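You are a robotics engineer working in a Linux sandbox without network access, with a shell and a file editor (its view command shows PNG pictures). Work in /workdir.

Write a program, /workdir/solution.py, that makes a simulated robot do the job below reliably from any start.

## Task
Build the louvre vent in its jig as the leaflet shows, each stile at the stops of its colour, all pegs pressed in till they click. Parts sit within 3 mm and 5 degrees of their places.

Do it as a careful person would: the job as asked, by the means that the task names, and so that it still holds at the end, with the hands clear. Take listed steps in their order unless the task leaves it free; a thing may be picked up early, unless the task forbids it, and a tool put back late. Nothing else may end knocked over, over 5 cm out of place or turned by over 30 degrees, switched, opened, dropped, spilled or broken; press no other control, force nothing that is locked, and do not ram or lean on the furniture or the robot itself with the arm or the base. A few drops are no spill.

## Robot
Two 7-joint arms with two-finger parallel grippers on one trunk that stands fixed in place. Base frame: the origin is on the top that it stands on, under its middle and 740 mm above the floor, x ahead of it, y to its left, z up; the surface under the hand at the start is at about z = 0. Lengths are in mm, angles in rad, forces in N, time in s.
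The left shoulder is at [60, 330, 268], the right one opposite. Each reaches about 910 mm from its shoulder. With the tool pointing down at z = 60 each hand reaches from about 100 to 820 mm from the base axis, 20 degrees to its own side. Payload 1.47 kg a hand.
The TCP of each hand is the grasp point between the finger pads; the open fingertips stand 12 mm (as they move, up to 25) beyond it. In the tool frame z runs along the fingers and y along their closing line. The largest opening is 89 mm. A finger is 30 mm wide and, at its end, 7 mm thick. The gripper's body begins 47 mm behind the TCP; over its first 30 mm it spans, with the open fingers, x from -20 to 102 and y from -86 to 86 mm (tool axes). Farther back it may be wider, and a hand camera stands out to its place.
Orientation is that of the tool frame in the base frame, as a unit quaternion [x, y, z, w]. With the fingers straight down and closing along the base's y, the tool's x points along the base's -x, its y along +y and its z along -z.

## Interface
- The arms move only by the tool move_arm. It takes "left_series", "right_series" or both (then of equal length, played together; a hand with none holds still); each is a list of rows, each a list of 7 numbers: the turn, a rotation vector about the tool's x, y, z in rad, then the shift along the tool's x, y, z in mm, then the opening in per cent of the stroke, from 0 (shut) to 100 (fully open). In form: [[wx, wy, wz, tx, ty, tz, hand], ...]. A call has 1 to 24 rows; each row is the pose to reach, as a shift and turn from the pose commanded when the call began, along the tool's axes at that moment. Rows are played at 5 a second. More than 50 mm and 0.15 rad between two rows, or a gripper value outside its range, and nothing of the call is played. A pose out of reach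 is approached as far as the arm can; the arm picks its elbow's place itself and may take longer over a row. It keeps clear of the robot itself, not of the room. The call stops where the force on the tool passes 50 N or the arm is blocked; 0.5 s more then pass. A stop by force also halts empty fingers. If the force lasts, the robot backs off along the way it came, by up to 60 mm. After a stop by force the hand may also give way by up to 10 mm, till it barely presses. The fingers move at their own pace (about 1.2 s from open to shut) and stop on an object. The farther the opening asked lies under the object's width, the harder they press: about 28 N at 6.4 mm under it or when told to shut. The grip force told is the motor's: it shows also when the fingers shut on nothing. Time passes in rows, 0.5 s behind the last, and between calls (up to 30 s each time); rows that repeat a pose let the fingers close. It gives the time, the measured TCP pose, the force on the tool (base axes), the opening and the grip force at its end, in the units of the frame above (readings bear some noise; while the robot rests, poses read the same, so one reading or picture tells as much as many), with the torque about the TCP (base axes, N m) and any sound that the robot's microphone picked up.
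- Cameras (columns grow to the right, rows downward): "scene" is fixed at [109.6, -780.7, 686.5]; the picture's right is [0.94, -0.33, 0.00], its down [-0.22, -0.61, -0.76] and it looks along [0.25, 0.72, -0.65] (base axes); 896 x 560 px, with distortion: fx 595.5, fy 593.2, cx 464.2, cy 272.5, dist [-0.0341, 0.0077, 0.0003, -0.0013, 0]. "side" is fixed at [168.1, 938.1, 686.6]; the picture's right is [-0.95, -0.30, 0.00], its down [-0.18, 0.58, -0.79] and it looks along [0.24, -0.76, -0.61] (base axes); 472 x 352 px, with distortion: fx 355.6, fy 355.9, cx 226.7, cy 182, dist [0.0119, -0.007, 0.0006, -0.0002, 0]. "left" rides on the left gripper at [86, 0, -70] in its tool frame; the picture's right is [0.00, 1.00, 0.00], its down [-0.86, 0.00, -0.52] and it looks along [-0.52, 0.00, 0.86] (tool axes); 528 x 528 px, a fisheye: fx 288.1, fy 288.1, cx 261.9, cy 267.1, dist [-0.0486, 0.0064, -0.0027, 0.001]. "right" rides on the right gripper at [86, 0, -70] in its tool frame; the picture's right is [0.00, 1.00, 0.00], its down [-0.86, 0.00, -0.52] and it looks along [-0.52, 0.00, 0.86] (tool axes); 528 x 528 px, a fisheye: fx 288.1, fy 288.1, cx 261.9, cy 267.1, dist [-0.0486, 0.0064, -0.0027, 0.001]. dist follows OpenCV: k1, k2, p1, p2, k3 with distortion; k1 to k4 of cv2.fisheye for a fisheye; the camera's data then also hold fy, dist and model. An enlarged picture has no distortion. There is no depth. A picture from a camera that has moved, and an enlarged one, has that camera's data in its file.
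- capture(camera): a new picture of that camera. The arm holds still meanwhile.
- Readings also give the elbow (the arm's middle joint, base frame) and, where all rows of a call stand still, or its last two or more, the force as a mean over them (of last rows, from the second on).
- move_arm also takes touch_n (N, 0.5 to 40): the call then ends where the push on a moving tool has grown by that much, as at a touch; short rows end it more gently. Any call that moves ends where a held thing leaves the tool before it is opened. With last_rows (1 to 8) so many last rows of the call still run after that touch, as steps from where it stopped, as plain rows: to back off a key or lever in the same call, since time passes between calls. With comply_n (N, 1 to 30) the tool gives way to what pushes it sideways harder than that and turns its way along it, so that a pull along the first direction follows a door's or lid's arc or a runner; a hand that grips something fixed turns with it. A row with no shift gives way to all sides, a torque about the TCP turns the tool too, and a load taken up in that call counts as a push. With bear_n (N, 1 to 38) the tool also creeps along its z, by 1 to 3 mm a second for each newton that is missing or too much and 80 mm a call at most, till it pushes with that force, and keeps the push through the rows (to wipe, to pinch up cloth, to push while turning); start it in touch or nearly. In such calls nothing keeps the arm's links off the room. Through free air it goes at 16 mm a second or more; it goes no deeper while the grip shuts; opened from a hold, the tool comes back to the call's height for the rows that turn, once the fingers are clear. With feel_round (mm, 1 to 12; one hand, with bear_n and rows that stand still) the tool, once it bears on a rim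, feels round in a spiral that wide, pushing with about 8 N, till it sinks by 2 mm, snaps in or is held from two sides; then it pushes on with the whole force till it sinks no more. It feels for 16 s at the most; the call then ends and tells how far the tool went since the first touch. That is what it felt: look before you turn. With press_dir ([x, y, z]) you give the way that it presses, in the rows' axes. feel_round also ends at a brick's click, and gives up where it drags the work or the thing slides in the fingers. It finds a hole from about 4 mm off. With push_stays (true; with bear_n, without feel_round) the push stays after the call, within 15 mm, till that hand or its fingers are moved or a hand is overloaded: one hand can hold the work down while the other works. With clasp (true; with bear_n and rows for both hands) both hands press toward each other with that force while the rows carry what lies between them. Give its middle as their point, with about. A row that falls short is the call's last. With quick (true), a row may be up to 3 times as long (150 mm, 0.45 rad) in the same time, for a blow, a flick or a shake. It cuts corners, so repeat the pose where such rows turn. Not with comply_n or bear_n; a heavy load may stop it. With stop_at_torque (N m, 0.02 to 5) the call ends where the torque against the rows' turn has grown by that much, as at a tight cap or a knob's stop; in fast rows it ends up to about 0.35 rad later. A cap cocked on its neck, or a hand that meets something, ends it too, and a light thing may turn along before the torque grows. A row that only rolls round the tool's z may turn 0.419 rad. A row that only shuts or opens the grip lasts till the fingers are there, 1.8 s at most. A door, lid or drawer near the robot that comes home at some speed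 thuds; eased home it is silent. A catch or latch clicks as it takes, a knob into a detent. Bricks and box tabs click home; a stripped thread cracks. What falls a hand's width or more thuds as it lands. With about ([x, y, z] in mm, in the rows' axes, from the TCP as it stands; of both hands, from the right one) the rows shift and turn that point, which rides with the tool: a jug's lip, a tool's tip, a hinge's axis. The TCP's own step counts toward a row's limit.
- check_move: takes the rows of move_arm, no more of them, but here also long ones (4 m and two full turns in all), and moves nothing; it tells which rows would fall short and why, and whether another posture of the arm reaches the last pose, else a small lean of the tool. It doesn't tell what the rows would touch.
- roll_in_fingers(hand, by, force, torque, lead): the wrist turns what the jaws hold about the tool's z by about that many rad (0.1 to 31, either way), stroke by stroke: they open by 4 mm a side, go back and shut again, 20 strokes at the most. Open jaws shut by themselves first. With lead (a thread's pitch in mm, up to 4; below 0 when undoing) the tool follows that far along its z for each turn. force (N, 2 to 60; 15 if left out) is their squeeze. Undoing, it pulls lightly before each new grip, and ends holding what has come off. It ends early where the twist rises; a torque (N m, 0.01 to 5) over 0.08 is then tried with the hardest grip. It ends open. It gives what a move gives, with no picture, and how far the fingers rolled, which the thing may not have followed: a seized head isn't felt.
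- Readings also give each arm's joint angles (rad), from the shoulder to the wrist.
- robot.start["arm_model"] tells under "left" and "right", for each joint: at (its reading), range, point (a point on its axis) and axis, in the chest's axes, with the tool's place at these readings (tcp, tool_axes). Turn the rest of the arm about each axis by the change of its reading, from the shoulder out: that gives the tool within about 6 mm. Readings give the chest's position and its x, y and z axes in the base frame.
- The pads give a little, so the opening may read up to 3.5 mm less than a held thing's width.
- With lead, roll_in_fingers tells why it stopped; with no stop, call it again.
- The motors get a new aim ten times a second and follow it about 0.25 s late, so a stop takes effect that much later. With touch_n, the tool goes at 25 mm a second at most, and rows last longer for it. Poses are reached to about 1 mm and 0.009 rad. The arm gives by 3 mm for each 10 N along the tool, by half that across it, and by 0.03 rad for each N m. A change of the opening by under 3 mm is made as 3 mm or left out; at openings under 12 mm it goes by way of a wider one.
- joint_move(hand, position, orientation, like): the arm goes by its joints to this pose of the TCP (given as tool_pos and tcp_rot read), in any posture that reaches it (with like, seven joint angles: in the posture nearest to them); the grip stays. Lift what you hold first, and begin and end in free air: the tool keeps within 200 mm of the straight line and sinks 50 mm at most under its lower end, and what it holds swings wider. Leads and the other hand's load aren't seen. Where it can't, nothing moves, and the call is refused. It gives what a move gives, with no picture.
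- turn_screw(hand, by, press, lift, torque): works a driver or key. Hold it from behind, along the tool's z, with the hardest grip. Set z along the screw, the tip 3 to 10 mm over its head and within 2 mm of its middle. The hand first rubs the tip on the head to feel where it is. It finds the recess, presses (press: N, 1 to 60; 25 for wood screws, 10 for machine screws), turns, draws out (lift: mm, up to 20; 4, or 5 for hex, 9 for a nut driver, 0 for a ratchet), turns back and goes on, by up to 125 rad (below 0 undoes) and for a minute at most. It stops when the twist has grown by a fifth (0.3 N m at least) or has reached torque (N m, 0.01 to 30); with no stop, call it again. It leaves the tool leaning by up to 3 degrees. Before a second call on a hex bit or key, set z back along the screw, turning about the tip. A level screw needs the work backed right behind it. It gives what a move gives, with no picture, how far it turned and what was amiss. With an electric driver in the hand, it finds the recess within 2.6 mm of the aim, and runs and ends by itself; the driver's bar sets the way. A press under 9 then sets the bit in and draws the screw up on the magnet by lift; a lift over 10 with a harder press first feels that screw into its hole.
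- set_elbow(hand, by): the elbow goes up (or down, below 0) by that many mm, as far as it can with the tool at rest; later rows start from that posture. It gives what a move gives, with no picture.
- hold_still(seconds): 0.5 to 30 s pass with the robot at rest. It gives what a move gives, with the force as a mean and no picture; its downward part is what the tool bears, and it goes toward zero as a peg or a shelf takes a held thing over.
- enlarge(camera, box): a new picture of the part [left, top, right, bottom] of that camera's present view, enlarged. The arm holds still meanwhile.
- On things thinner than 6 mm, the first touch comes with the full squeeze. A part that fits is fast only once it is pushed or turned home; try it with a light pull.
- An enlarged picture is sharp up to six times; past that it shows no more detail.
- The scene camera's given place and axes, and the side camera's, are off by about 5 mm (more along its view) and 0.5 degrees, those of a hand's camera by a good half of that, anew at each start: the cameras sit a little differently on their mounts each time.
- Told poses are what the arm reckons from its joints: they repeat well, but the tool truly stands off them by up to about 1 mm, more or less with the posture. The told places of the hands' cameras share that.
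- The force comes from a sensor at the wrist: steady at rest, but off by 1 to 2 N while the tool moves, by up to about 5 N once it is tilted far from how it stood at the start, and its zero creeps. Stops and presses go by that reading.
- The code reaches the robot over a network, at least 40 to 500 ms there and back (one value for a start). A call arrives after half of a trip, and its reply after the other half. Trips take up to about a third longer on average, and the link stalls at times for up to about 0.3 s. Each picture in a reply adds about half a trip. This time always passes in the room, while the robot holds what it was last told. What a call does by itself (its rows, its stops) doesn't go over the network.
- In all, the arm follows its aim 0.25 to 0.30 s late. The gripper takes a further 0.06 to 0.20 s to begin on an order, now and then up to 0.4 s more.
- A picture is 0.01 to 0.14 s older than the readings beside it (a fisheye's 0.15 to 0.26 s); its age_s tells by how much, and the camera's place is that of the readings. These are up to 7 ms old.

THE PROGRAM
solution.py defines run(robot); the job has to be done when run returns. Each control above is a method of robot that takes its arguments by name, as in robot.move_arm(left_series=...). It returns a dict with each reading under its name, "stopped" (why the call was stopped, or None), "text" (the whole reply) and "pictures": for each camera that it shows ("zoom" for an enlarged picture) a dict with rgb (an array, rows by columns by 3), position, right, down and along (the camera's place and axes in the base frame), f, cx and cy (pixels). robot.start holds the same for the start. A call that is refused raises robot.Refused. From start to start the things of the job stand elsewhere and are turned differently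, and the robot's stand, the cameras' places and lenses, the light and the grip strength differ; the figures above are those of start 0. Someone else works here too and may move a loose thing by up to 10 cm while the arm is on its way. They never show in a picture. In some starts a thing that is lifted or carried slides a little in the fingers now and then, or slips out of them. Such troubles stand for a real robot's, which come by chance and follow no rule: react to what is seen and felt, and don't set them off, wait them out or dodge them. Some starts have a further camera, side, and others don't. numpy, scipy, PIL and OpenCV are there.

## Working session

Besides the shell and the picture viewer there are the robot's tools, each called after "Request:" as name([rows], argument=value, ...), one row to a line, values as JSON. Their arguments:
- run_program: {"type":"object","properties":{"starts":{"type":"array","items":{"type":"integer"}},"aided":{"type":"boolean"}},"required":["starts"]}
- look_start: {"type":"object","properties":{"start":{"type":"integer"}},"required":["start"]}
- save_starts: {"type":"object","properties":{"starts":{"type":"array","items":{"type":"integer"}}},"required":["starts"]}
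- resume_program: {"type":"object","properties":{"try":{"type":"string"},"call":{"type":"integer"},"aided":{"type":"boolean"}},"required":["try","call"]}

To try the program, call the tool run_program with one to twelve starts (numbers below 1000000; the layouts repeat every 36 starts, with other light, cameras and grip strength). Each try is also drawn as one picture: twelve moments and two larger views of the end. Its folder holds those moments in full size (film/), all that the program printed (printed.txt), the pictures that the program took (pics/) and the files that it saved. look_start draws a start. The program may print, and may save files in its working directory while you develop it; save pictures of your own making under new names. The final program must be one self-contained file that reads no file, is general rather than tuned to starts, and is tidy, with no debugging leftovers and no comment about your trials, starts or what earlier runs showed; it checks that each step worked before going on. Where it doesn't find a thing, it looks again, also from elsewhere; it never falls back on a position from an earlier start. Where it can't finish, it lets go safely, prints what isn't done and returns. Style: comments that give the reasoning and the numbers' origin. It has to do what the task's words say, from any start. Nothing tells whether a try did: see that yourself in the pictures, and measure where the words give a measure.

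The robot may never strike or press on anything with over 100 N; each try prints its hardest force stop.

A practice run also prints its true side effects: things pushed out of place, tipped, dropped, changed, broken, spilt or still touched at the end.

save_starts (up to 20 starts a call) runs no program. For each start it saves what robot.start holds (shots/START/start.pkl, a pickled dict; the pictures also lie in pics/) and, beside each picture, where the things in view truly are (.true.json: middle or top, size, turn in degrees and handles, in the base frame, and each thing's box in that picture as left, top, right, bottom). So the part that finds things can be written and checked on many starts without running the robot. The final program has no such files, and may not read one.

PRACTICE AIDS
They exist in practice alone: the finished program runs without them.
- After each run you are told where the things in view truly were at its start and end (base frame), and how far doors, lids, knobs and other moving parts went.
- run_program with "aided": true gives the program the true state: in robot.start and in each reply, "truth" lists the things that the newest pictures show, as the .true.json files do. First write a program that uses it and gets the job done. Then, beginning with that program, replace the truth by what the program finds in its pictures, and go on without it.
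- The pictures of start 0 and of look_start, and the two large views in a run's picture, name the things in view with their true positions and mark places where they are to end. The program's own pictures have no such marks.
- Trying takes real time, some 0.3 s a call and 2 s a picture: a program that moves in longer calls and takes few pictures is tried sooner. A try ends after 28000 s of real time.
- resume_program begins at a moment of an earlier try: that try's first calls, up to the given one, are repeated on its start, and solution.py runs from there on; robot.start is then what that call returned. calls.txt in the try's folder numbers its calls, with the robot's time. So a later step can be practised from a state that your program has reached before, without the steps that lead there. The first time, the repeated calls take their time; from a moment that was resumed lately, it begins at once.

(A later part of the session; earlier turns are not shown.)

View /tmp/a.png

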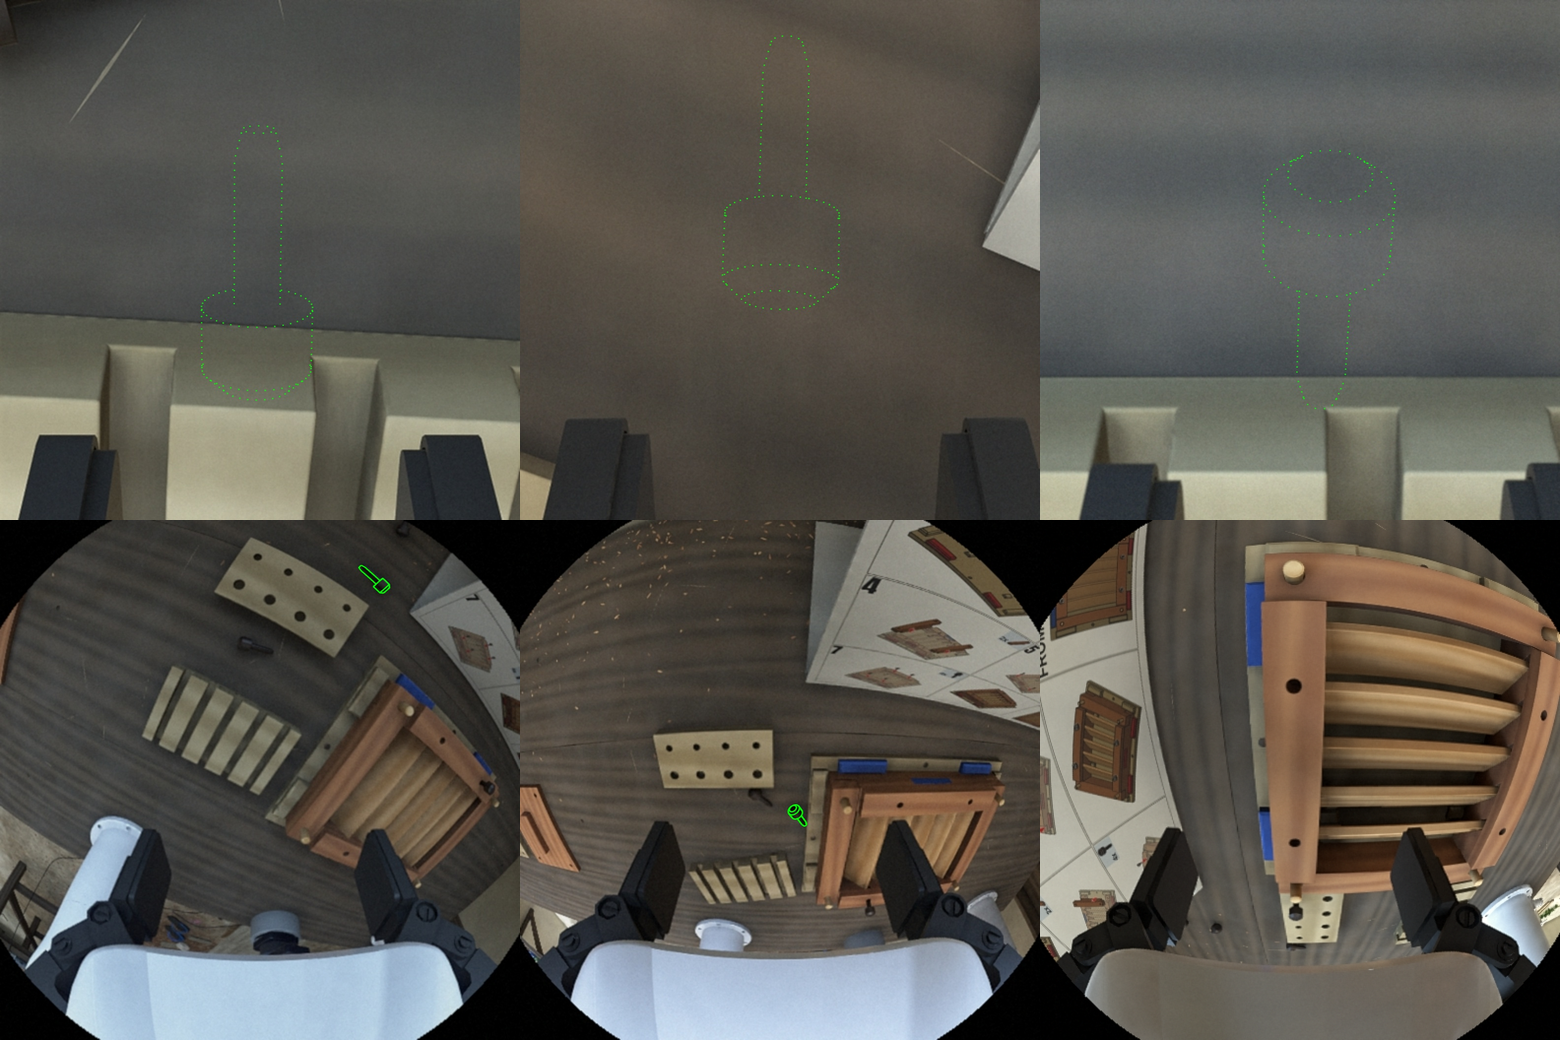

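```bash
cd /workdir && ls && wc -l src/* && cat build.py && cat src/a_head.py src/b0_shape.py
```

```text
build.py
dev
mont.py
pics
runs
shots
solution.py
src
start0
stats.py
   84 src/a_head.py
  308 src/b0_shape.py
  147 src/c_vision.py
  126 src/d_find.py
  141 src/e_arm.py
  287 src/f_bench.py
  429 src/g_steps.py
 1522 total
import sys,glob,base64,zlib,re
# build.py [last=N] [state=path] | final
a=dict(x.split('=') if '=' in x else (x,1) for x in sys.argv[1:])
src=''.join(open(f).read() for f in sorted(glob.glob('/workdir/src/*.py')))
if 'final' in a:
    src=re.sub(r'^ *(note|show)\(.*\n','',src,flags=re.M)
else:
    st=base64.b64encode(zlib.compress(open(glob.glob(a['state'])[0],'rb').read())).decode() if 'state' in a else ''
    if st: print(glob.glob(a['state']))
    src+=f"\nSTATE={st!r}\nLAST={a.get('last',99)}\nSKIP={[s for s in a.get('skip','').split(',') if s]}\n"+open('/workdir/dev/wrap.py').read()
compile(src,'solution.py','exec')
open('/workdir/solution.py','w').write(src)
"""Builds the louvre vent in its jig."""
import functools
import itertools
from collections import namedtuple

import cv2
import numpy as np
from scipy import ndimage, optimize
from scipy.spatial.transform import Rotation

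# ---------------------------------------------------------------------------------------------
# Poses: 4 x 4 matrices in mm, in the base frame unless said otherwise
# ---------------------------------------------------------------------------------------------

EX, EY, EZ = np.eye(3)


def pose(position=(0, 0, 0), rotation=np.eye(3)):
    matrix = np.eye(4)
    matrix[:3, :3] = rotation
    matrix[:3, 3] = position
    return matrix


def shift(x=0.0, y=0.0, z=0.0):
    return pose((x, y, z))


def turn(axis, angle=1.0):
    return pose(rotation=cv2.Rodrigues(np.asarray(axis, float) * angle)[0])


def flat(x, y, z, yaw):
    return shift(x, y, z) @ turn(EZ, yaw)


def inv(matrix):
    return np.linalg.inv(matrix)


def apply(matrix, points):
    return np.asarray(points, float) @ matrix[:3, :3].T + matrix[:3, 3]


def rotvec(matrix):
    return Rotation.from_matrix(matrix[:3, :3]).as_rotvec()


def from_six(six):
    """The pose of a rotation vector and a shift, in the order of a row of move_arm."""
    return shift(*six[3:]) @ turn(six[:3])


def to_six(matrix):
    return np.r_[rotvec(matrix), matrix[:3, 3]]


def yaw_of(matrix):
    return np.arctan2(matrix[1, 0], matrix[0, 0])


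def wrap(angle):
    return (angle + np.pi) % (2 * np.pi) - np.pi


def unit(vector):
    return vector / np.maximum(np.linalg.norm(vector, axis=-1, keepdims=True), 1e-9)


def apart(a, b):
    return np.linalg.norm(a[:3, 3] - b[:3, 3])


def angle_apart(a, b):
    return np.linalg.norm(rotvec(inv(a) @ b))


DOWN = turn(EY, np.pi)          # the tool with its fingers down and its camera toward -x
HALF_TURN = turn(EZ, np.pi)


class Trouble(Exception):
    """A step did not work."""


# ---------------------------------------------------------------------------------------------
# The shapes of the kit and of the hand. Sizes were measured in enlarged pictures of them.
# ---------------------------------------------------------------------------------------------

def box(x0, x1, y0, y1, z0, z1):
    """A box as its middle's pose and its half sizes."""
    low, high = np.array([x0, y0, z0], float), np.array([x1, y1, z1], float)
    return pose((low + high) / 2), np.abs(high - low) / 2


def lattice(one_box, pitch):
    middle, half = one_box
    axes = [np.linspace(-size, size, int(np.ceil(2 * size / pitch)) + 1) for size in half]
    return apply(middle, np.stack(np.meshgrid(*axes), -1).reshape(-1, 3))


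def distances(points, boxes):
    """How far each point is from the nearest of the boxes; below 0 inside one."""
    nearest = np.full(len(points), np.inf)
    for middle, half in boxes:
        out = np.abs(apply(inv(middle), points)) - half
        nearest = np.minimum(nearest, np.linalg.norm(np.maximum(out, 0), axis=1) + np.minimum(out.max(1), 0))
    return nearest


class Shape:
    """A rigid thing: points along its edges, patches of known colour and the boxes it fills."""

    axis = EX       # its long direction

    def __init__(self, name, symmetric=False):
        self.name = name
        self.symmetric = symmetric      # the same after half a turn about its z
        self.points, self.tangents = np.zeros((0, 3)), np.zeros((0, 3))
        self.patches, self.boxes = [], []

    def add(self, points, tangents):
        self.points = np.vstack([self.points, points])
        self.tangents = np.vstack([self.tangents, np.broadcast_to(tangents, points.shape)])

    def line(self, start, end, pitch=3.0):
        start, end = np.array(start, float), np.array(end, float)
        count = max(2, round(np.linalg.norm(end - start) / pitch))
        self.add(start + np.outer((np.arange(count) + 0.5) / count, end - start), unit(end - start))

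    def rectangle(self, x0, x1, y0, y1, z, pitch=3.0):
        corners = [(x0, y0, z), (x1, y0, z), (x1, y1, z), (x0, y1, z)]
        for start, end in zip(corners, corners[1:] + corners[:1]):
            self.line(start, end, pitch)

    def ring(self, x, y, z, radius, count=20):
        angles = np.arange(count) * 2 * np.pi / count
        out = np.c_[np.cos(angles), np.sin(angles), 0 * angles]
        self.add((x, y, z) + radius * out, np.cross(EZ, out))

    def hole(self, x, y, z, radius):
        self.ring(x, y, z, radius)
        self.patch("dark", x - 1, x + 1, y - 1, y + 1, z)

    def cuboid(self, x0, x1, y0, y1, z0, z1):
        self.rectangle(x0, x1, y0, y1, z0)
        self.rectangle(x0, x1, y0, y1, z1)
        for x, y in itertools.product((x0, x1), (y0, y1)):
            self.line((x, y, z0), (x, y, z1))
        self.solid(x0, x1, y0, y1, z0, z1)

    def patch(self, colour, x0, x1, y0, y1, z):
        self.patches.append((colour, lattice(box(x0, x1, y0, y1, z, z), 14)))

    def solid(self, x0, x1, y0, y1, z0, z1):
        self.boxes.append(box(x0, x1, y0, y1, z0, z1))

    def solids(self, place, grow=0.0):
        return [(place @ middle, half + grow) for middle, half in self.boxes]

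    def body(self, pitch):
        return np.vstack([lattice(one, pitch) for one in self.boxes])

    def skin(self):
        """Points all over its surface, to measure distances from."""
        points = self.body(4.0 if self.radius < 170 else 10.0)
        return points[distances(points, self.boxes) > -0.01]

    def radius(self):
        return np.linalg.norm(self.body(1e4), axis=1).max()

    def middle(self):
        corners = self.body(1e4)
        return (corners.min(0) + corners.max(0)) / 2

    def edges(self, eye):
        """The edge points, with their tangents, that an eye sees (all in the shape's frame)."""
        # The boxes are shrunk a little, or each would hide its own edges.
        shown = ~hidden(self.points, eye, self.solids(np.eye(4), -0.25))
        return self.points[shown], self.tangents[shown]


class Peg(Shape):
    """A round thing along z, from (z, radius) pairs. Its outline depends on where the eye is."""

    axis = EZ

    def __init__(self, name, profile, rims, colour):
        super().__init__(name, symmetric=True)
        self.profile = np.array(profile, float)
        self.length, self.width = self.profile[-1, 0], 2 * self.profile[:, 1].max()
        self.rims = rims
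        for (z0, r0), (z1, r1) in zip(profile, profile[1:]):
            if z1 > z0:
                radius = 0.85 * max(r0, r1)     # a square post that the round one nearly covers
                self.solid(-radius, radius, -radius, radius, z0, z1)
                heights = np.arange(z0 + 2, z1 - 1, 3.0)
                if len(heights) > 2:
                    self.patches.append((colour, np.outer(heights, EZ)))

    def edges(self, eye):
        outline = Shape(self.name)
        bearing, distance = np.arctan2(eye[1], eye[0]), max(np.hypot(eye[0], eye[1]), 1e-6)
        for (z0, r0), (z1, r1) in zip(self.profile, self.profile[1:]):
            if z1 > z0:
                # Sight lines graze a cone where its radius, carried on to the eye's level, is
                # the eye's distance from the axis times the cosine of the angle round it.
                cosine = (r0 + (r1 - r0) * (eye[2] - z0) / (z1 - z0)) / distance
                for side in (-1, 1) if abs(cosine) < 1 else ():
                    angle = bearing + side * np.arccos(cosine)
                    out = np.array([np.cos(angle), np.sin(angle), 0])
                    outline.line(r0 * out + z0 * EZ, r1 * out + z1 * EZ, 1.0)
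        for z, radius in self.profile[self.rims]:
            outline.ring(0, 0, z, radius, round(5 * radius))
        rays = outline.points[:, None] + unit(eye - outline.points)[:, None] * np.arange(0.5, 50)[:, None]
        radii = np.interp(rays[..., 2], *self.profile.T, left=0, right=0)
        shown = ~(np.hypot(rays[..., 0], rays[..., 1]) < radii - 0.2).any(1)
        return outline.points[shown], outline.tangents[shown]


# The jig's frame is the frame of the whole job: its origin is on the bench under the middle of
# the plate, x points from the red stops to the blue ones, z up.
PLATE = 12.0                    # the plate's thickness
FRAME_TOP = PLATE + 40          # the top of stiles and rails in the jig
STILE_X, RAIL_Y = 91.0, 117.0   # middles of the stiles and the rails; the corner holes are there
BUTTON_Y = 54.0                 # the button pegs' holes, along a stile
GROOVE_PITCH, GROOVE_MOUTH = 36.0, 19.0     # a groove's mouth lies that far beyond its pitch mark
GROOVE_WIDTH, GROOVE_LENGTH = 8.9, 49.5     # the grooves slant by 45 degrees
BLOCK_TOP, BLOCK_FLOOR = 20.0, 8.0          # the peg block's top and the floor of its holes
BLOCK_HOLES = (-51.0, -17.0, 17.0, 51.0)    # along it; wide ones at y = 18, narrow ones at -18


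def make_jig():
    jig = Shape("jig")
    jig.rectangle(-125, 125, -152, 152, PLATE)
    jig.solid(-125, 125, -152, 152, 0, PLATE)
    for a in (-1, 1):
        jig.ring(116 * a, 0, PLATE, 3.75)
        jig.ring(0, 142 * a, PLATE, 3.75)
        for b in (-1, 1):
            jig.patch("blue" if a > 0 else "red", 113 * a, 118 * a, 68 * b, 112 * b, PLATE + 10)
            for x0, x1, y0, y1, height in ((107.5, 123.5, 60, 120, 10), (50, 110, 132.5, 150.2, 10),
                                           (55, 74.5, 65 - 5 * b, 79 - 5 * b, 6)):
                for inset, z in ((0, 0), (0, height - 2.5), (2.5, height)):     # chamfered stops
                    corners = (a * (x0 + inset), a * (x1 - inset), b * (y0 + inset), b * (y1 - inset))
                    jig.rectangle(*corners, PLATE + z, 4.0)
                    if z:
                        jig.solid(*corners, PLATE, PLATE + z)
    return jig


def make_stile(colour, grooved):
    """x along it, the way the grooves rise; grooved is the sign of y on the grooves' side."""
    stile = Shape(colour + " stile")
    stile.rectangle(-101.5, 101.5, -16, 16, 40)
    stile.rectangle(-132, 132, -16, 16, 0)
    stile.solid(-101.5, 101.5, -16, 16, 0, 40)
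    stile.solid(-132, 132, -16, 16, 0, 20)
    stile.rectangle(-30, 30, -2 * grooved, -12 * grooved, 40)
    stile.patch(colour, -25, 25, -6 * grooved, -8 * grooved, 40)
    for a in (-1, 1):
        stile.rectangle(101.5 * a, 132 * a, -16, 16, 20)
        stile.hole(BUTTON_Y * a, 0, 40, 3.55)
        stile.hole(RAIL_Y * a, 0, 20, 5.15)
        stile.patch("brown", 66 * a, 96 * a, -10 * grooved, 2 * grooved, 40)
        for b in (-16, 16):
            stile.line((132 * a, b, 0), (132 * a, b, 20))
            stile.line((101.5 * a, b, 20), (101.5 * a, b, 40))
    down, across = unit(np.array([[-1.0, 0, -1], [1, 0, -1]]))
    for k in range(-2, 3):
        mouth = np.array([k * GROOVE_PITCH + GROOVE_MOUTH, 16 * grooved, 40])
        lips = [mouth + a * GROOVE_WIDTH / 2 ** 0.5 * EX for a in (-1, 1)]
        ends = [mouth + GROOVE_LENGTH * down + a * GROOVE_WIDTH / 2 * across for a in (-1, 1)]
        floor = -8 * grooved * EY
        stile.line(lips[0] + floor, lips[1] + floor, 2)
        for lip, end in zip(lips, ends):
            stile.line(lip, lip + floor, 2)
            stile.line(lip, end, 4)
    return stile


def make_rail():
    rail = Shape("rail", symmetric=True)
    rail.cuboid(-107, 107, -15, 15, 20, 40)
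    rail.cuboid(-74.6, 74.6, -15, 15, 0, 20)
    # The two halves are of one piece: no edge runs between them.
    real = (rail.points[:, 2] != 20) | (np.abs(rail.points[:, 0]) > 74.5)
    rail.points, rail.tangents = rail.points[real], rail.tangents[real]
    for a in (-1, 1):
        rail.hole(STILE_X * a, 0, 40, 5.15)
        rail.patch("brown", 5 * a, 78 * a, -8, 8, 40)
    return rail


def make_bead():
    bead = Shape("cover bead", symmetric=True)
    bead.cuboid(-100, 100, -16, 16, 0, 12)
    bead.patch("brown", -40, 40, -9, 9, 12)
    for a in (-1, 1):
        bead.hole(BUTTON_Y * a, 0, 12, 3.8)
        bead.patch("brown", 66 * a, 94 * a, -9, 9, 12)
    return bead


class Slat(Shape):
    """x along it, y through it, z across its width, from its middle. Its edges are rounded."""

    HALF, ROUNDING = np.array([82.0, 4, 22]), 1.0

    def __init__(self):
        super().__init__("slat", symmetric=True)
        self.cuboid(-82, 82, -4, 4, -22, 22)
        for x in (-82, 82):     # seen edge-on, only its ends tell where it is along and across
            self.line((x, -2.5, 22), (x, 2.5, 22), 0.25)
        for x in (-52, 0, 52):
            self.patch("pale", x - 24, x + 24, 0, 0, 22)

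    def edges(self, eye):
        # A rounded edge shows where the sight line grazes it, or at its middle between two
        # faces that are both in sight.
        points, tangents = super().edges(eye)
        out = np.sign(points) * (np.abs(points) > self.HALF - 1e-6)
        facing = out * (eye - points)
        grazing = np.abs(facing).sum(1, keepdims=True) - np.abs(facing)
        normals = unit(out * np.where((facing < 0).any(1, keepdims=True), grazing, 1))
        return points + self.ROUNDING * (normals - out), tangents


def make_block():
    block = Shape("peg block")
    block.cuboid(-69, 69, -36, 36, 0, BLOCK_TOP)
    block.patch("tan", -60, 60, -30, -8, BLOCK_TOP)
    for x in BLOCK_HOLES:
        block.ring(x, -18, BLOCK_TOP, 4.1)
        block.ring(x, 18, BLOCK_TOP, 5.7)
    return block


def make_leaflet():
    """From the middle of its lower edge, x toward its back: an A3 board that leans by 30 degrees."""
    leaflet, lean = Shape("leaflet"), turn(EY, np.pi / 6)
    leaflet.line((0, -210, 0), (0, 210, 0), 6.0)
    for y in (-210, 210):
        leaflet.line((0, y, 0), apply(lean, (0, y, 297)), 4.0)
        leaflet.patch("bench", -8, 8, y * 1.06, y * 1.12, 0)
        leaflet.patch("white", 8, 14, y * 0.8, y * 0.94, 0)
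    leaflet.patch("white", 5, 5, -180, 180, 0)
    leaflet.patch("bench", -8, -8, -180, 180, 0)
    middle, half = box(0, 20, -210, 210, 0, 297)
    leaflet.boxes.append((lean @ middle, half))
    leaflet.solid(60, 190, -210, 210, 0, 100)       # its prop and foot
    return leaflet


JIG, RAIL, BEAD, SLAT, BLOCK = make_jig(), make_rail(), make_bead(), Slat(), make_block()
LEAFLET = make_leaflet()
RACK = Shape("rack")                        # x along the slats that stand in it
RACK.solid(-45, 45, -78, 78, 0, 22)
POST = Shape("post")                        # an arm's foot, or the camera's pole between them
POST.solid(-62, 62, -45, 45, 0, 340)
POST.solid(-45, 45, -62, 62, 0, 340)
RED_STILE, BLUE_STILE = make_stile("red", 1), make_stile("blue", -1)
CORNER_PEG = Peg("corner peg", [(0, 3.5), (4, 5), (53, 5), (54, 4.2)], [0, 3], "pale")
BUTTON_PEG = Peg("button peg", [(0, 2.25), (4.3, 3.3), (26, 3.3), (26, 8), (35.6, 8), (38.4, 5.1)],
                 [0, 3, 4, 5], "black")

PEG_DEPTH = {CORNER_PEG: 36.0, BUTTON_PEG: 26.0}       # how deep a peg is in once it has clicked

CAMERA_AT = np.array([86.0, 0, -70])        # a hand camera in the tool's frame
FISHEYE_RIM = 1.02                          # beyond this radius, in focal lengths, all is black
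FULL_GAP = 88.8


def fingertip(gap):
    """How far the fingertips stand beyond the TCP: they swing on 55 mm links, from 12 when open."""
    return np.sqrt(55 ** 2 - (35.5 - (FULL_GAP - gap) / 2) ** 2) - 30


def hand_boxes(gap):
    """The hand in the tool's frame: fingers (the first four boxes), links, body, camera, wrist."""
    tip, half = fingertip(gap), gap / 2
    boxes = [box(-15, 15, a * half, a * (half + 7), tip - 38, tip) for a in (-1, 1)]
    boxes += [box(-10, 10, a * half, a * (half + 14), tip - 50, tip - 11) for a in (-1, 1)]
    boxes += [box(-20, 20, a * half, a * (half + 26), -47, tip - 38) for a in (-1, 1)]
    reach = max(half + 42, 58)
    return boxes + [box(-20, 20, -reach, reach, -77, -47), box(-39, 39, -60, 60, -160, -72),
                    box(40, 102, -20, 20, -120, -47), box(-68, -39, -26, 26, -145, -90),
                    box(-52, 52, -52, 52, -300, -160)]
```

```bash
cd /workdir && cat src/c_vision.py src/d_find.py
```

```text
# ---------------------------------------------------------------------------------------------
# Measuring: a shape's edges are drawn into a picture and pulled onto the edges seen there
# ---------------------------------------------------------------------------------------------

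class View:
    """A picture from a hand camera, with the camera's pose put right by its calibration."""

    def __init__(self, picture, world, mount, blockers, tint):
        self.rgb = np.asarray(picture["rgb"], np.float32)
        # Edges are sought in a log-like scale, so that they count alike in light and in shade.
        self.log = np.log(self.rgb + 25)
        axes = np.array([picture["right"], picture["down"], picture["along"]], float).T
        left, _, right = np.linalg.svd(axes)
        self.told = pose(picture["position"], left @ right)
        self.frame = world @ self.told @ mount
        self.focal = np.array([picture["f"], picture.get("fy") or picture["f"]], float)
        self.centre = np.array([picture["cx"], picture["cy"]], float)
        self.fisheye = picture["dist"] if picture.get("model") == "fisheye" else None
        self.blockers, self.tint = list(blockers), tint

    @property
    def eye(self):
        return self.frame[:3, 3]

    def bend(self, angle):
        return angle * np.polyval([*self.fisheye[::-1], 1], angle ** 2)

    def project(self, local):
        """Pixels of points given in the camera's own frame."""
        if self.fisheye is None:
            plane = local[..., :2] / np.maximum(local[..., 2:], 1e-3)
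        else:
            off = np.maximum(np.hypot(local[..., 0], local[..., 1]), 1e-9)
            angle = np.minimum(np.arctan2(off, local[..., 2]), 1.5)
            plane = local[..., :2] * (self.bend(angle) / off)[..., None]
        return plane * self.focal + self.centre

    def pixels(self, points):
        return self.project(apply(inv(self.frame), points))

    def inside(self, pixels, margin=3):
        height, width = self.rgb.shape[:2]
        within = ((pixels >= margin) & (pixels < (width - margin, height - margin))).all(-1)
        if self.fisheye is not None:
            within &= np.linalg.norm((pixels - self.centre) / self.focal, axis=-1) < FISHEYE_RIM
        return within

    def sees(self, points):
        """Which points lie in the picture and are not behind the robot's own hand."""
        return self.inside(self.pixels(points)) & ~hidden(points, self.eye, self.blockers)

    def brightness(self, points):
        return self.sample(self.rgb, self.pixels(points)).mean(-1)

    def sample(self, image, pixels):
        grid = pixels.reshape(len(pixels), -1, 2).astype(np.float32)
        values = cv2.remap(image, grid, None, cv2.INTER_LINEAR, borderMode=cv2.BORDER_REPLICATE)
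        return values.reshape(*pixels.shape[:-1], -1)


def hidden(points, eye, boxes):
    """Which points have one of the boxes (pose, half sizes) between them and the eye."""
    behind = np.zeros(points.shape[:-1], bool)
    for box, half in boxes:
        start, end = apply(inv(box), points), apply(inv(box), eye)
        way = end - start
        way[np.abs(way) < 1e-9] = 1e-9
        low, high = (-half - start) / way, (half - start) / way
        enter, leave = np.minimum(low, high).max(-1), np.maximum(low, high).min(-1)
        behind |= (enter < leave) & (leave > 0) & (enter < 1)
    return behind


def edge_candidates(view, pixels, tangents, reach):
    """For each pixel, the three strongest edges across its tangent: offsets and strengths."""
    normals = tangents[:, ::-1] * (1, -1)
    across = np.arange(-np.ceil(reach) - 3, np.ceil(reach) + 3.1, 0.5)
    grid = (pixels[:, None, None] + across[None, :, None, None] * normals[:, None, None]
            + np.arange(-2, 2.1)[None, None, :, None] * tangents[:, None, None])
    profile = view.sample(view.log, grid).mean(2)
    slope = np.linalg.norm(ndimage.gaussian_filter1d(profile, 1.6, axis=1, order=1), axis=2) * 2
    before, here, after = slope[:, 4:-6], slope[:, 5:-5], slope[:, 6:-4]
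    peaks = np.where((here >= before) & (here > after), here, 0)
    offsets = across[5:-5] + 0.25 * (before - after) / np.minimum(before - 2 * here + after, -1e-9)
    best = np.argsort(-peaks, axis=1)[:, :3]
    peaks = np.take_along_axis(peaks, best, 1)
    offsets = np.where(peaks > 0, np.take_along_axis(offsets, best, 1), 0)
    # Wood grain and noise stay under 0.02 a pixel; true edges mostly reach 0.06 and more.
    return normals, offsets, peaks ** 2 / (peaks ** 2 + 0.04 ** 2)


def drawn_edges(view, shape, place, others):
    """The shape's edge points that the view shows: the points, their pixels and tangents."""
    points, tangents = shape.edges(apply(inv(place), view.eye))
    world = apply(place, points)
    pixels = view.pixels(world)
    along = view.pixels(apply(place, points + 0.1 * tangents)) - pixels
    scale = view.focal[0] / np.linalg.norm(world - view.eye, axis=1)
    keep = (view.sees(world) & ~hidden(world, view.eye, others)
            & (np.linalg.norm(along, axis=1) > 0.03 * scale))
    return points[keep], pixels[keep], unit(along[keep]), scale[keep], np.abs(tangents[keep] @ shape.axis) > 0.9


def fit(views, shape, guess, spread, reach=3.0, others=()):
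    """Pose of a shape, and the share of its visible edges that were found (0 to 1).

    spread is how far the pose may be off the guess (three turns and three shifts in the shape's
    axes), reach how far from the drawn edges to look (mm). The pull narrows round by round, so
    that a strong edge nearby draws the shape in at first, but does not bias the result.
    """
    spread = np.maximum(np.asarray(spread, float), 1e-6)
    steps = np.array([1e-4] * 3 + [1e-2] * 3)
    six = np.zeros(6)
    for narrow in (1.0, 0.5, 0.2, 0.0):
        found, lengthwise = [], []
        for view in views:
            points, pixels, tangents, scale, along = drawn_edges(view, shape, guess @ from_six(six), others)
            if len(points):
                lengthwise.append(along)
                width = np.maximum(0.6 * reach * narrow * scale, 0.9)
                normals, offsets, strengths = edge_candidates(view, pixels, tangents, 2.5 * width.max())
                levels = (pixels * normals).sum(1)[:, None] + offsets
                found.append((view, points, normals, levels, strengths, width[:, None]))
        if sum(len(entry[1]) for entry in found) < 12:
            return guess, 0.0
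        for _ in range(5):
            matrix, vector, marks = np.diag(spread ** -2.0), -six / spread ** 2, []
            places = [guess @ from_six(six + step) for step in (0 * six, *np.diag(steps))]
            for view, points, normals, levels, strengths, width in found:
                back = inv(view.frame)
                drawn = np.array([(view.project(apply(back @ place, points)) * normals).sum(1)
                                  for place in places])
                slopes = (drawn[1:] - drawn[0]).T / steps
                misses = levels - drawn[0][:, None]
                pulls = strengths * np.exp(-0.5 * (misses / width) ** 2)
                miss = np.take_along_axis(misses, pulls.argmax(1)[:, None], 1)[:, 0]
                weight = pulls.max(1) / width[:, 0] ** 2
                matrix += slopes.T @ (slopes * weight[:, None])
                vector += slopes.T @ (miss * weight)
                marks.append(pulls.max(1))
            six = six + np.linalg.solve(matrix, vector)
    # A bar that has slid along itself still has its long edges, so its cross edges count as much.
    marks, lengthwise = np.concatenate(marks), np.concatenate(lengthwise)
    groups = [group for group in (marks[lengthwise], marks[~lengthwise]) if len(group) > 5]
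    return guess @ from_six(six), np.mean([group.mean() for group in groups])


# ---------------------------------------------------------------------------------------------
# Finding: a picture is laid flat at the height of a part's top, and searched for that top
# ---------------------------------------------------------------------------------------------

def bench_tint(rgb):
    """The bench's colour in a picture from above it: that of the darker third of the middle."""
    pixels = np.asarray(rgb, float)[40:280, 100:430].reshape(-1, 3)
    return np.median(pixels[pixels.sum(1) <= np.percentile(pixels.sum(1), 35)], axis=0)


def ramp(values, zero, one):
    return np.clip((values - zero) / (one - zero), 0, 1)


class Plan:
    """What a view shows of the level z around a point, as a map of edges and colours."""

    BEARINGS = 12

    def __init__(self, view, centre, radius, z, grain):
        self.z, self.grain = z, grain
        ticks = np.arange(-radius, radius, grain)
        self.corner = np.array(centre[:2], float) - radius
        x, y = np.meshgrid(ticks + centre[0], ticks + centre[1], indexing="ij")
        points = np.stack([x, y, 0 * x + z], -1)
        self.seen = view.sees(points)
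        fine = view.focal[0] * grain / max(view.eye[2] - z, 50)      # picture pixels to a cell
        self.rgb = view.sample(cv2.GaussianBlur(view.rgb, (0, 0), max(0.4 * fine, 0.3)), view.pixels(points))
        self.colours = self.colour_maps(view.tint)

    def colour_maps(self, tint):
        """How well each cell has each colour. Ratios to the bench's take out the camera's cast."""
        red, green, blue = np.moveaxis(np.log((cv2.GaussianBlur(self.rgb, (0, 0), 0.8) + 2) / tint), -1, 0)
        warm, yellow, light = red - green, green - blue, (red + green + blue) / 3

        def disc(size):
            return cv2.getStructuringElement(cv2.MORPH_ELLIPSE, (int(size / self.grain) | 1,) * 2)

        floor = np.percentile(light[self.seen], 20) if self.seen.any() else 0
        # The bench's own brightness near each cell: a mean over the cells that are about as dark.
        bench = (self.seen & (np.abs(light - floor) < 0.35)).astype(np.float32)
        total, weight = (cv2.GaussianBlur(values, (0, 0), 20 / self.grain) for values in (light * bench, bench))
        shade = (total + 0.01 * floor) / (weight + 0.01) - light
        maps = {
            "red": ramp(warm, 0.4, 0.6),
            "blue": ramp(yellow, -0.25, -0.45),
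            "brown": ramp(warm, 0.09, 0.17) * ramp(warm, 0.6, 0.45) * ramp(yellow, 0.0, 0.08),
            "tan": ramp(warm, 0.13, 0.07) * ramp(yellow, -0.02, 0.05) * ramp(light - floor, 0.2, 0.45),
            "pale": ramp(warm, 0.3, 0.22) * ramp(yellow, 0.04, 0.13) * ramp(light - floor, 0.4, 0.7),
            "white": ramp(yellow, 0.06, 0.0) * ramp(yellow, -0.4, -0.3) * ramp(light - floor, 0.3, 0.6),
            "bench": ramp(light - floor, 0.45, 0.3),
            "dark": ramp(cv2.morphologyEx(light, cv2.MORPH_BLACKHAT, disc(16)), 0.1, 0.3),
            "black": ramp(shade, 0.03, 0.2) * ramp(warm, 0.2, 0.1) * ramp(yellow, -0.45, -0.3),
        }
        return {name: (values * self.seen).astype(np.float32) for name, values in maps.items()}

    def edge_maps(self):
        """For each bearing of an edge's normal, how strong such an edge is in or next to a cell."""
        log = cv2.GaussianBlur(np.log(self.rgb + 25), (0, 0), 0.8)
        dx, dy = np.gradient(log, axis=(0, 1))
        xx, xy, yy = (dx * dx).sum(-1), (dx * dy).sum(-1), (dy * dy).sum(-1)
        inner = ndimage.binary_erosion(self.seen, iterations=3)
        maps = []
        for angle in np.arange(self.BEARINGS) * np.pi / self.BEARINGS:
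            power = np.maximum((xx - yy) * np.cos(2 * angle) + 2 * xy * np.sin(2 * angle), 0)
            strength = (power / (power + 0.06 ** 2) * inner).astype(np.float32)
            maps.append(cv2.GaussianBlur(cv2.dilate(strength, np.ones((2, 2))), (0, 0), 0.8))
        return maps

    def cells(self, points):
        return np.round((points[..., :2] - self.corner) / self.grain).astype(int)

    def search(self, shape, rest, count, yaw_step):
        """The likeliest places of a shape that lies as in the pose rest, but for x, y and yaw."""
        points, tangents = shape.edges(apply(inv(rest), 1e4 * EZ))
        points, tangents = apply(rest, points), tangents @ rest[:3, :3].T
        level = (np.abs(points[:, 2] - self.z) < 7) & (np.abs(tangents[:, 2]) < 0.5)
        every = max(1, level.sum() // 70)
        points, tangents = points[level][::every], tangents[level][::every]
        patches = [(colour, apply(rest, spots)) for colour, spots in shape.patches]
        patches = [(colour, spots) for colour, spots in patches if abs(spots[0, 2] - self.z) < 12]
        pad = int((np.linalg.norm(points[:, :2], axis=1).max() + 30) / self.grain)
        edges = [np.pad(values, pad) for values in self.edge_maps()]
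        colours = {colour: np.pad(self.colours[colour], pad) for colour, _ in patches}
        size = len(self.seen)

        def mean_over(maps, spots):
            total = np.zeros((size, size), np.float32)
            for values, (i, j) in zip(maps, np.round(spots[:, :2] / self.grain).astype(int) + pad):
                total += values[i:i + size, j:j + size]
            return total / len(spots)

        best, best_yaw = np.zeros((size, size), np.float32), np.zeros((size, size))
        upright = shape.symmetric and abs(rest[2, 2]) > 0.9
        for yaw in np.arange(0, np.pi if upright else 2 * np.pi, yaw_step):
            spin = turn(EZ, yaw)
            normals = np.arctan2(tangents[:, 1], tangents[:, 0]) + yaw + np.pi / 2
            bearings = np.round(normals / np.pi * self.BEARINGS).astype(int) % self.BEARINGS
            score = mean_over([edges[k] for k in bearings], apply(spin, points))
            score *= 0.1 + sum(mean_over(itertools.repeat(colours[colour]), apply(spin, spots[::1 + len(spots) // 8]))
                               for colour, spots in patches) / max(len(patches), 1)
            best_yaw[score > best] = yaw
            best = np.maximum(best, score)
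        places = []
        for _ in range(count):
            i, j = np.unravel_index(best.argmax(), best.shape)
            if best[i, j] < 0.12:
                break
            place = flat(*(self.corner + self.grain * np.array([i, j])), 0, best_yaw[i, j]) @ rest
            places.append(place)
            filled = self.cells(apply(place, shape.body(2.0)))
            for cell in filled[((filled >= 0) & (filled < size)).all(1)]:
                best[max(cell[0] - 2, 0):cell[0] + 3, max(cell[1] - 2, 0):cell[1] + 3] = 0
        return places

    def looks_like(self, shape, place, over=min):
        """How well the patches that are in sight have their colours: the worst of them, 0 to 1."""
        marks = []
        for colour, spots in shape.patches:
            spots = apply(place, spots)
            i, j = np.clip(self.cells(spots), 0, len(self.seen) - 1).T
            if abs(spots[0, 2] - self.z) < 12 and self.seen[i, j].mean() > 0.5:
                marks.append(self.colours[colour][i, j][self.seen[i, j]].mean())
        return over(marks) if len(marks) > len(shape.patches) / 3 else 0.0
```

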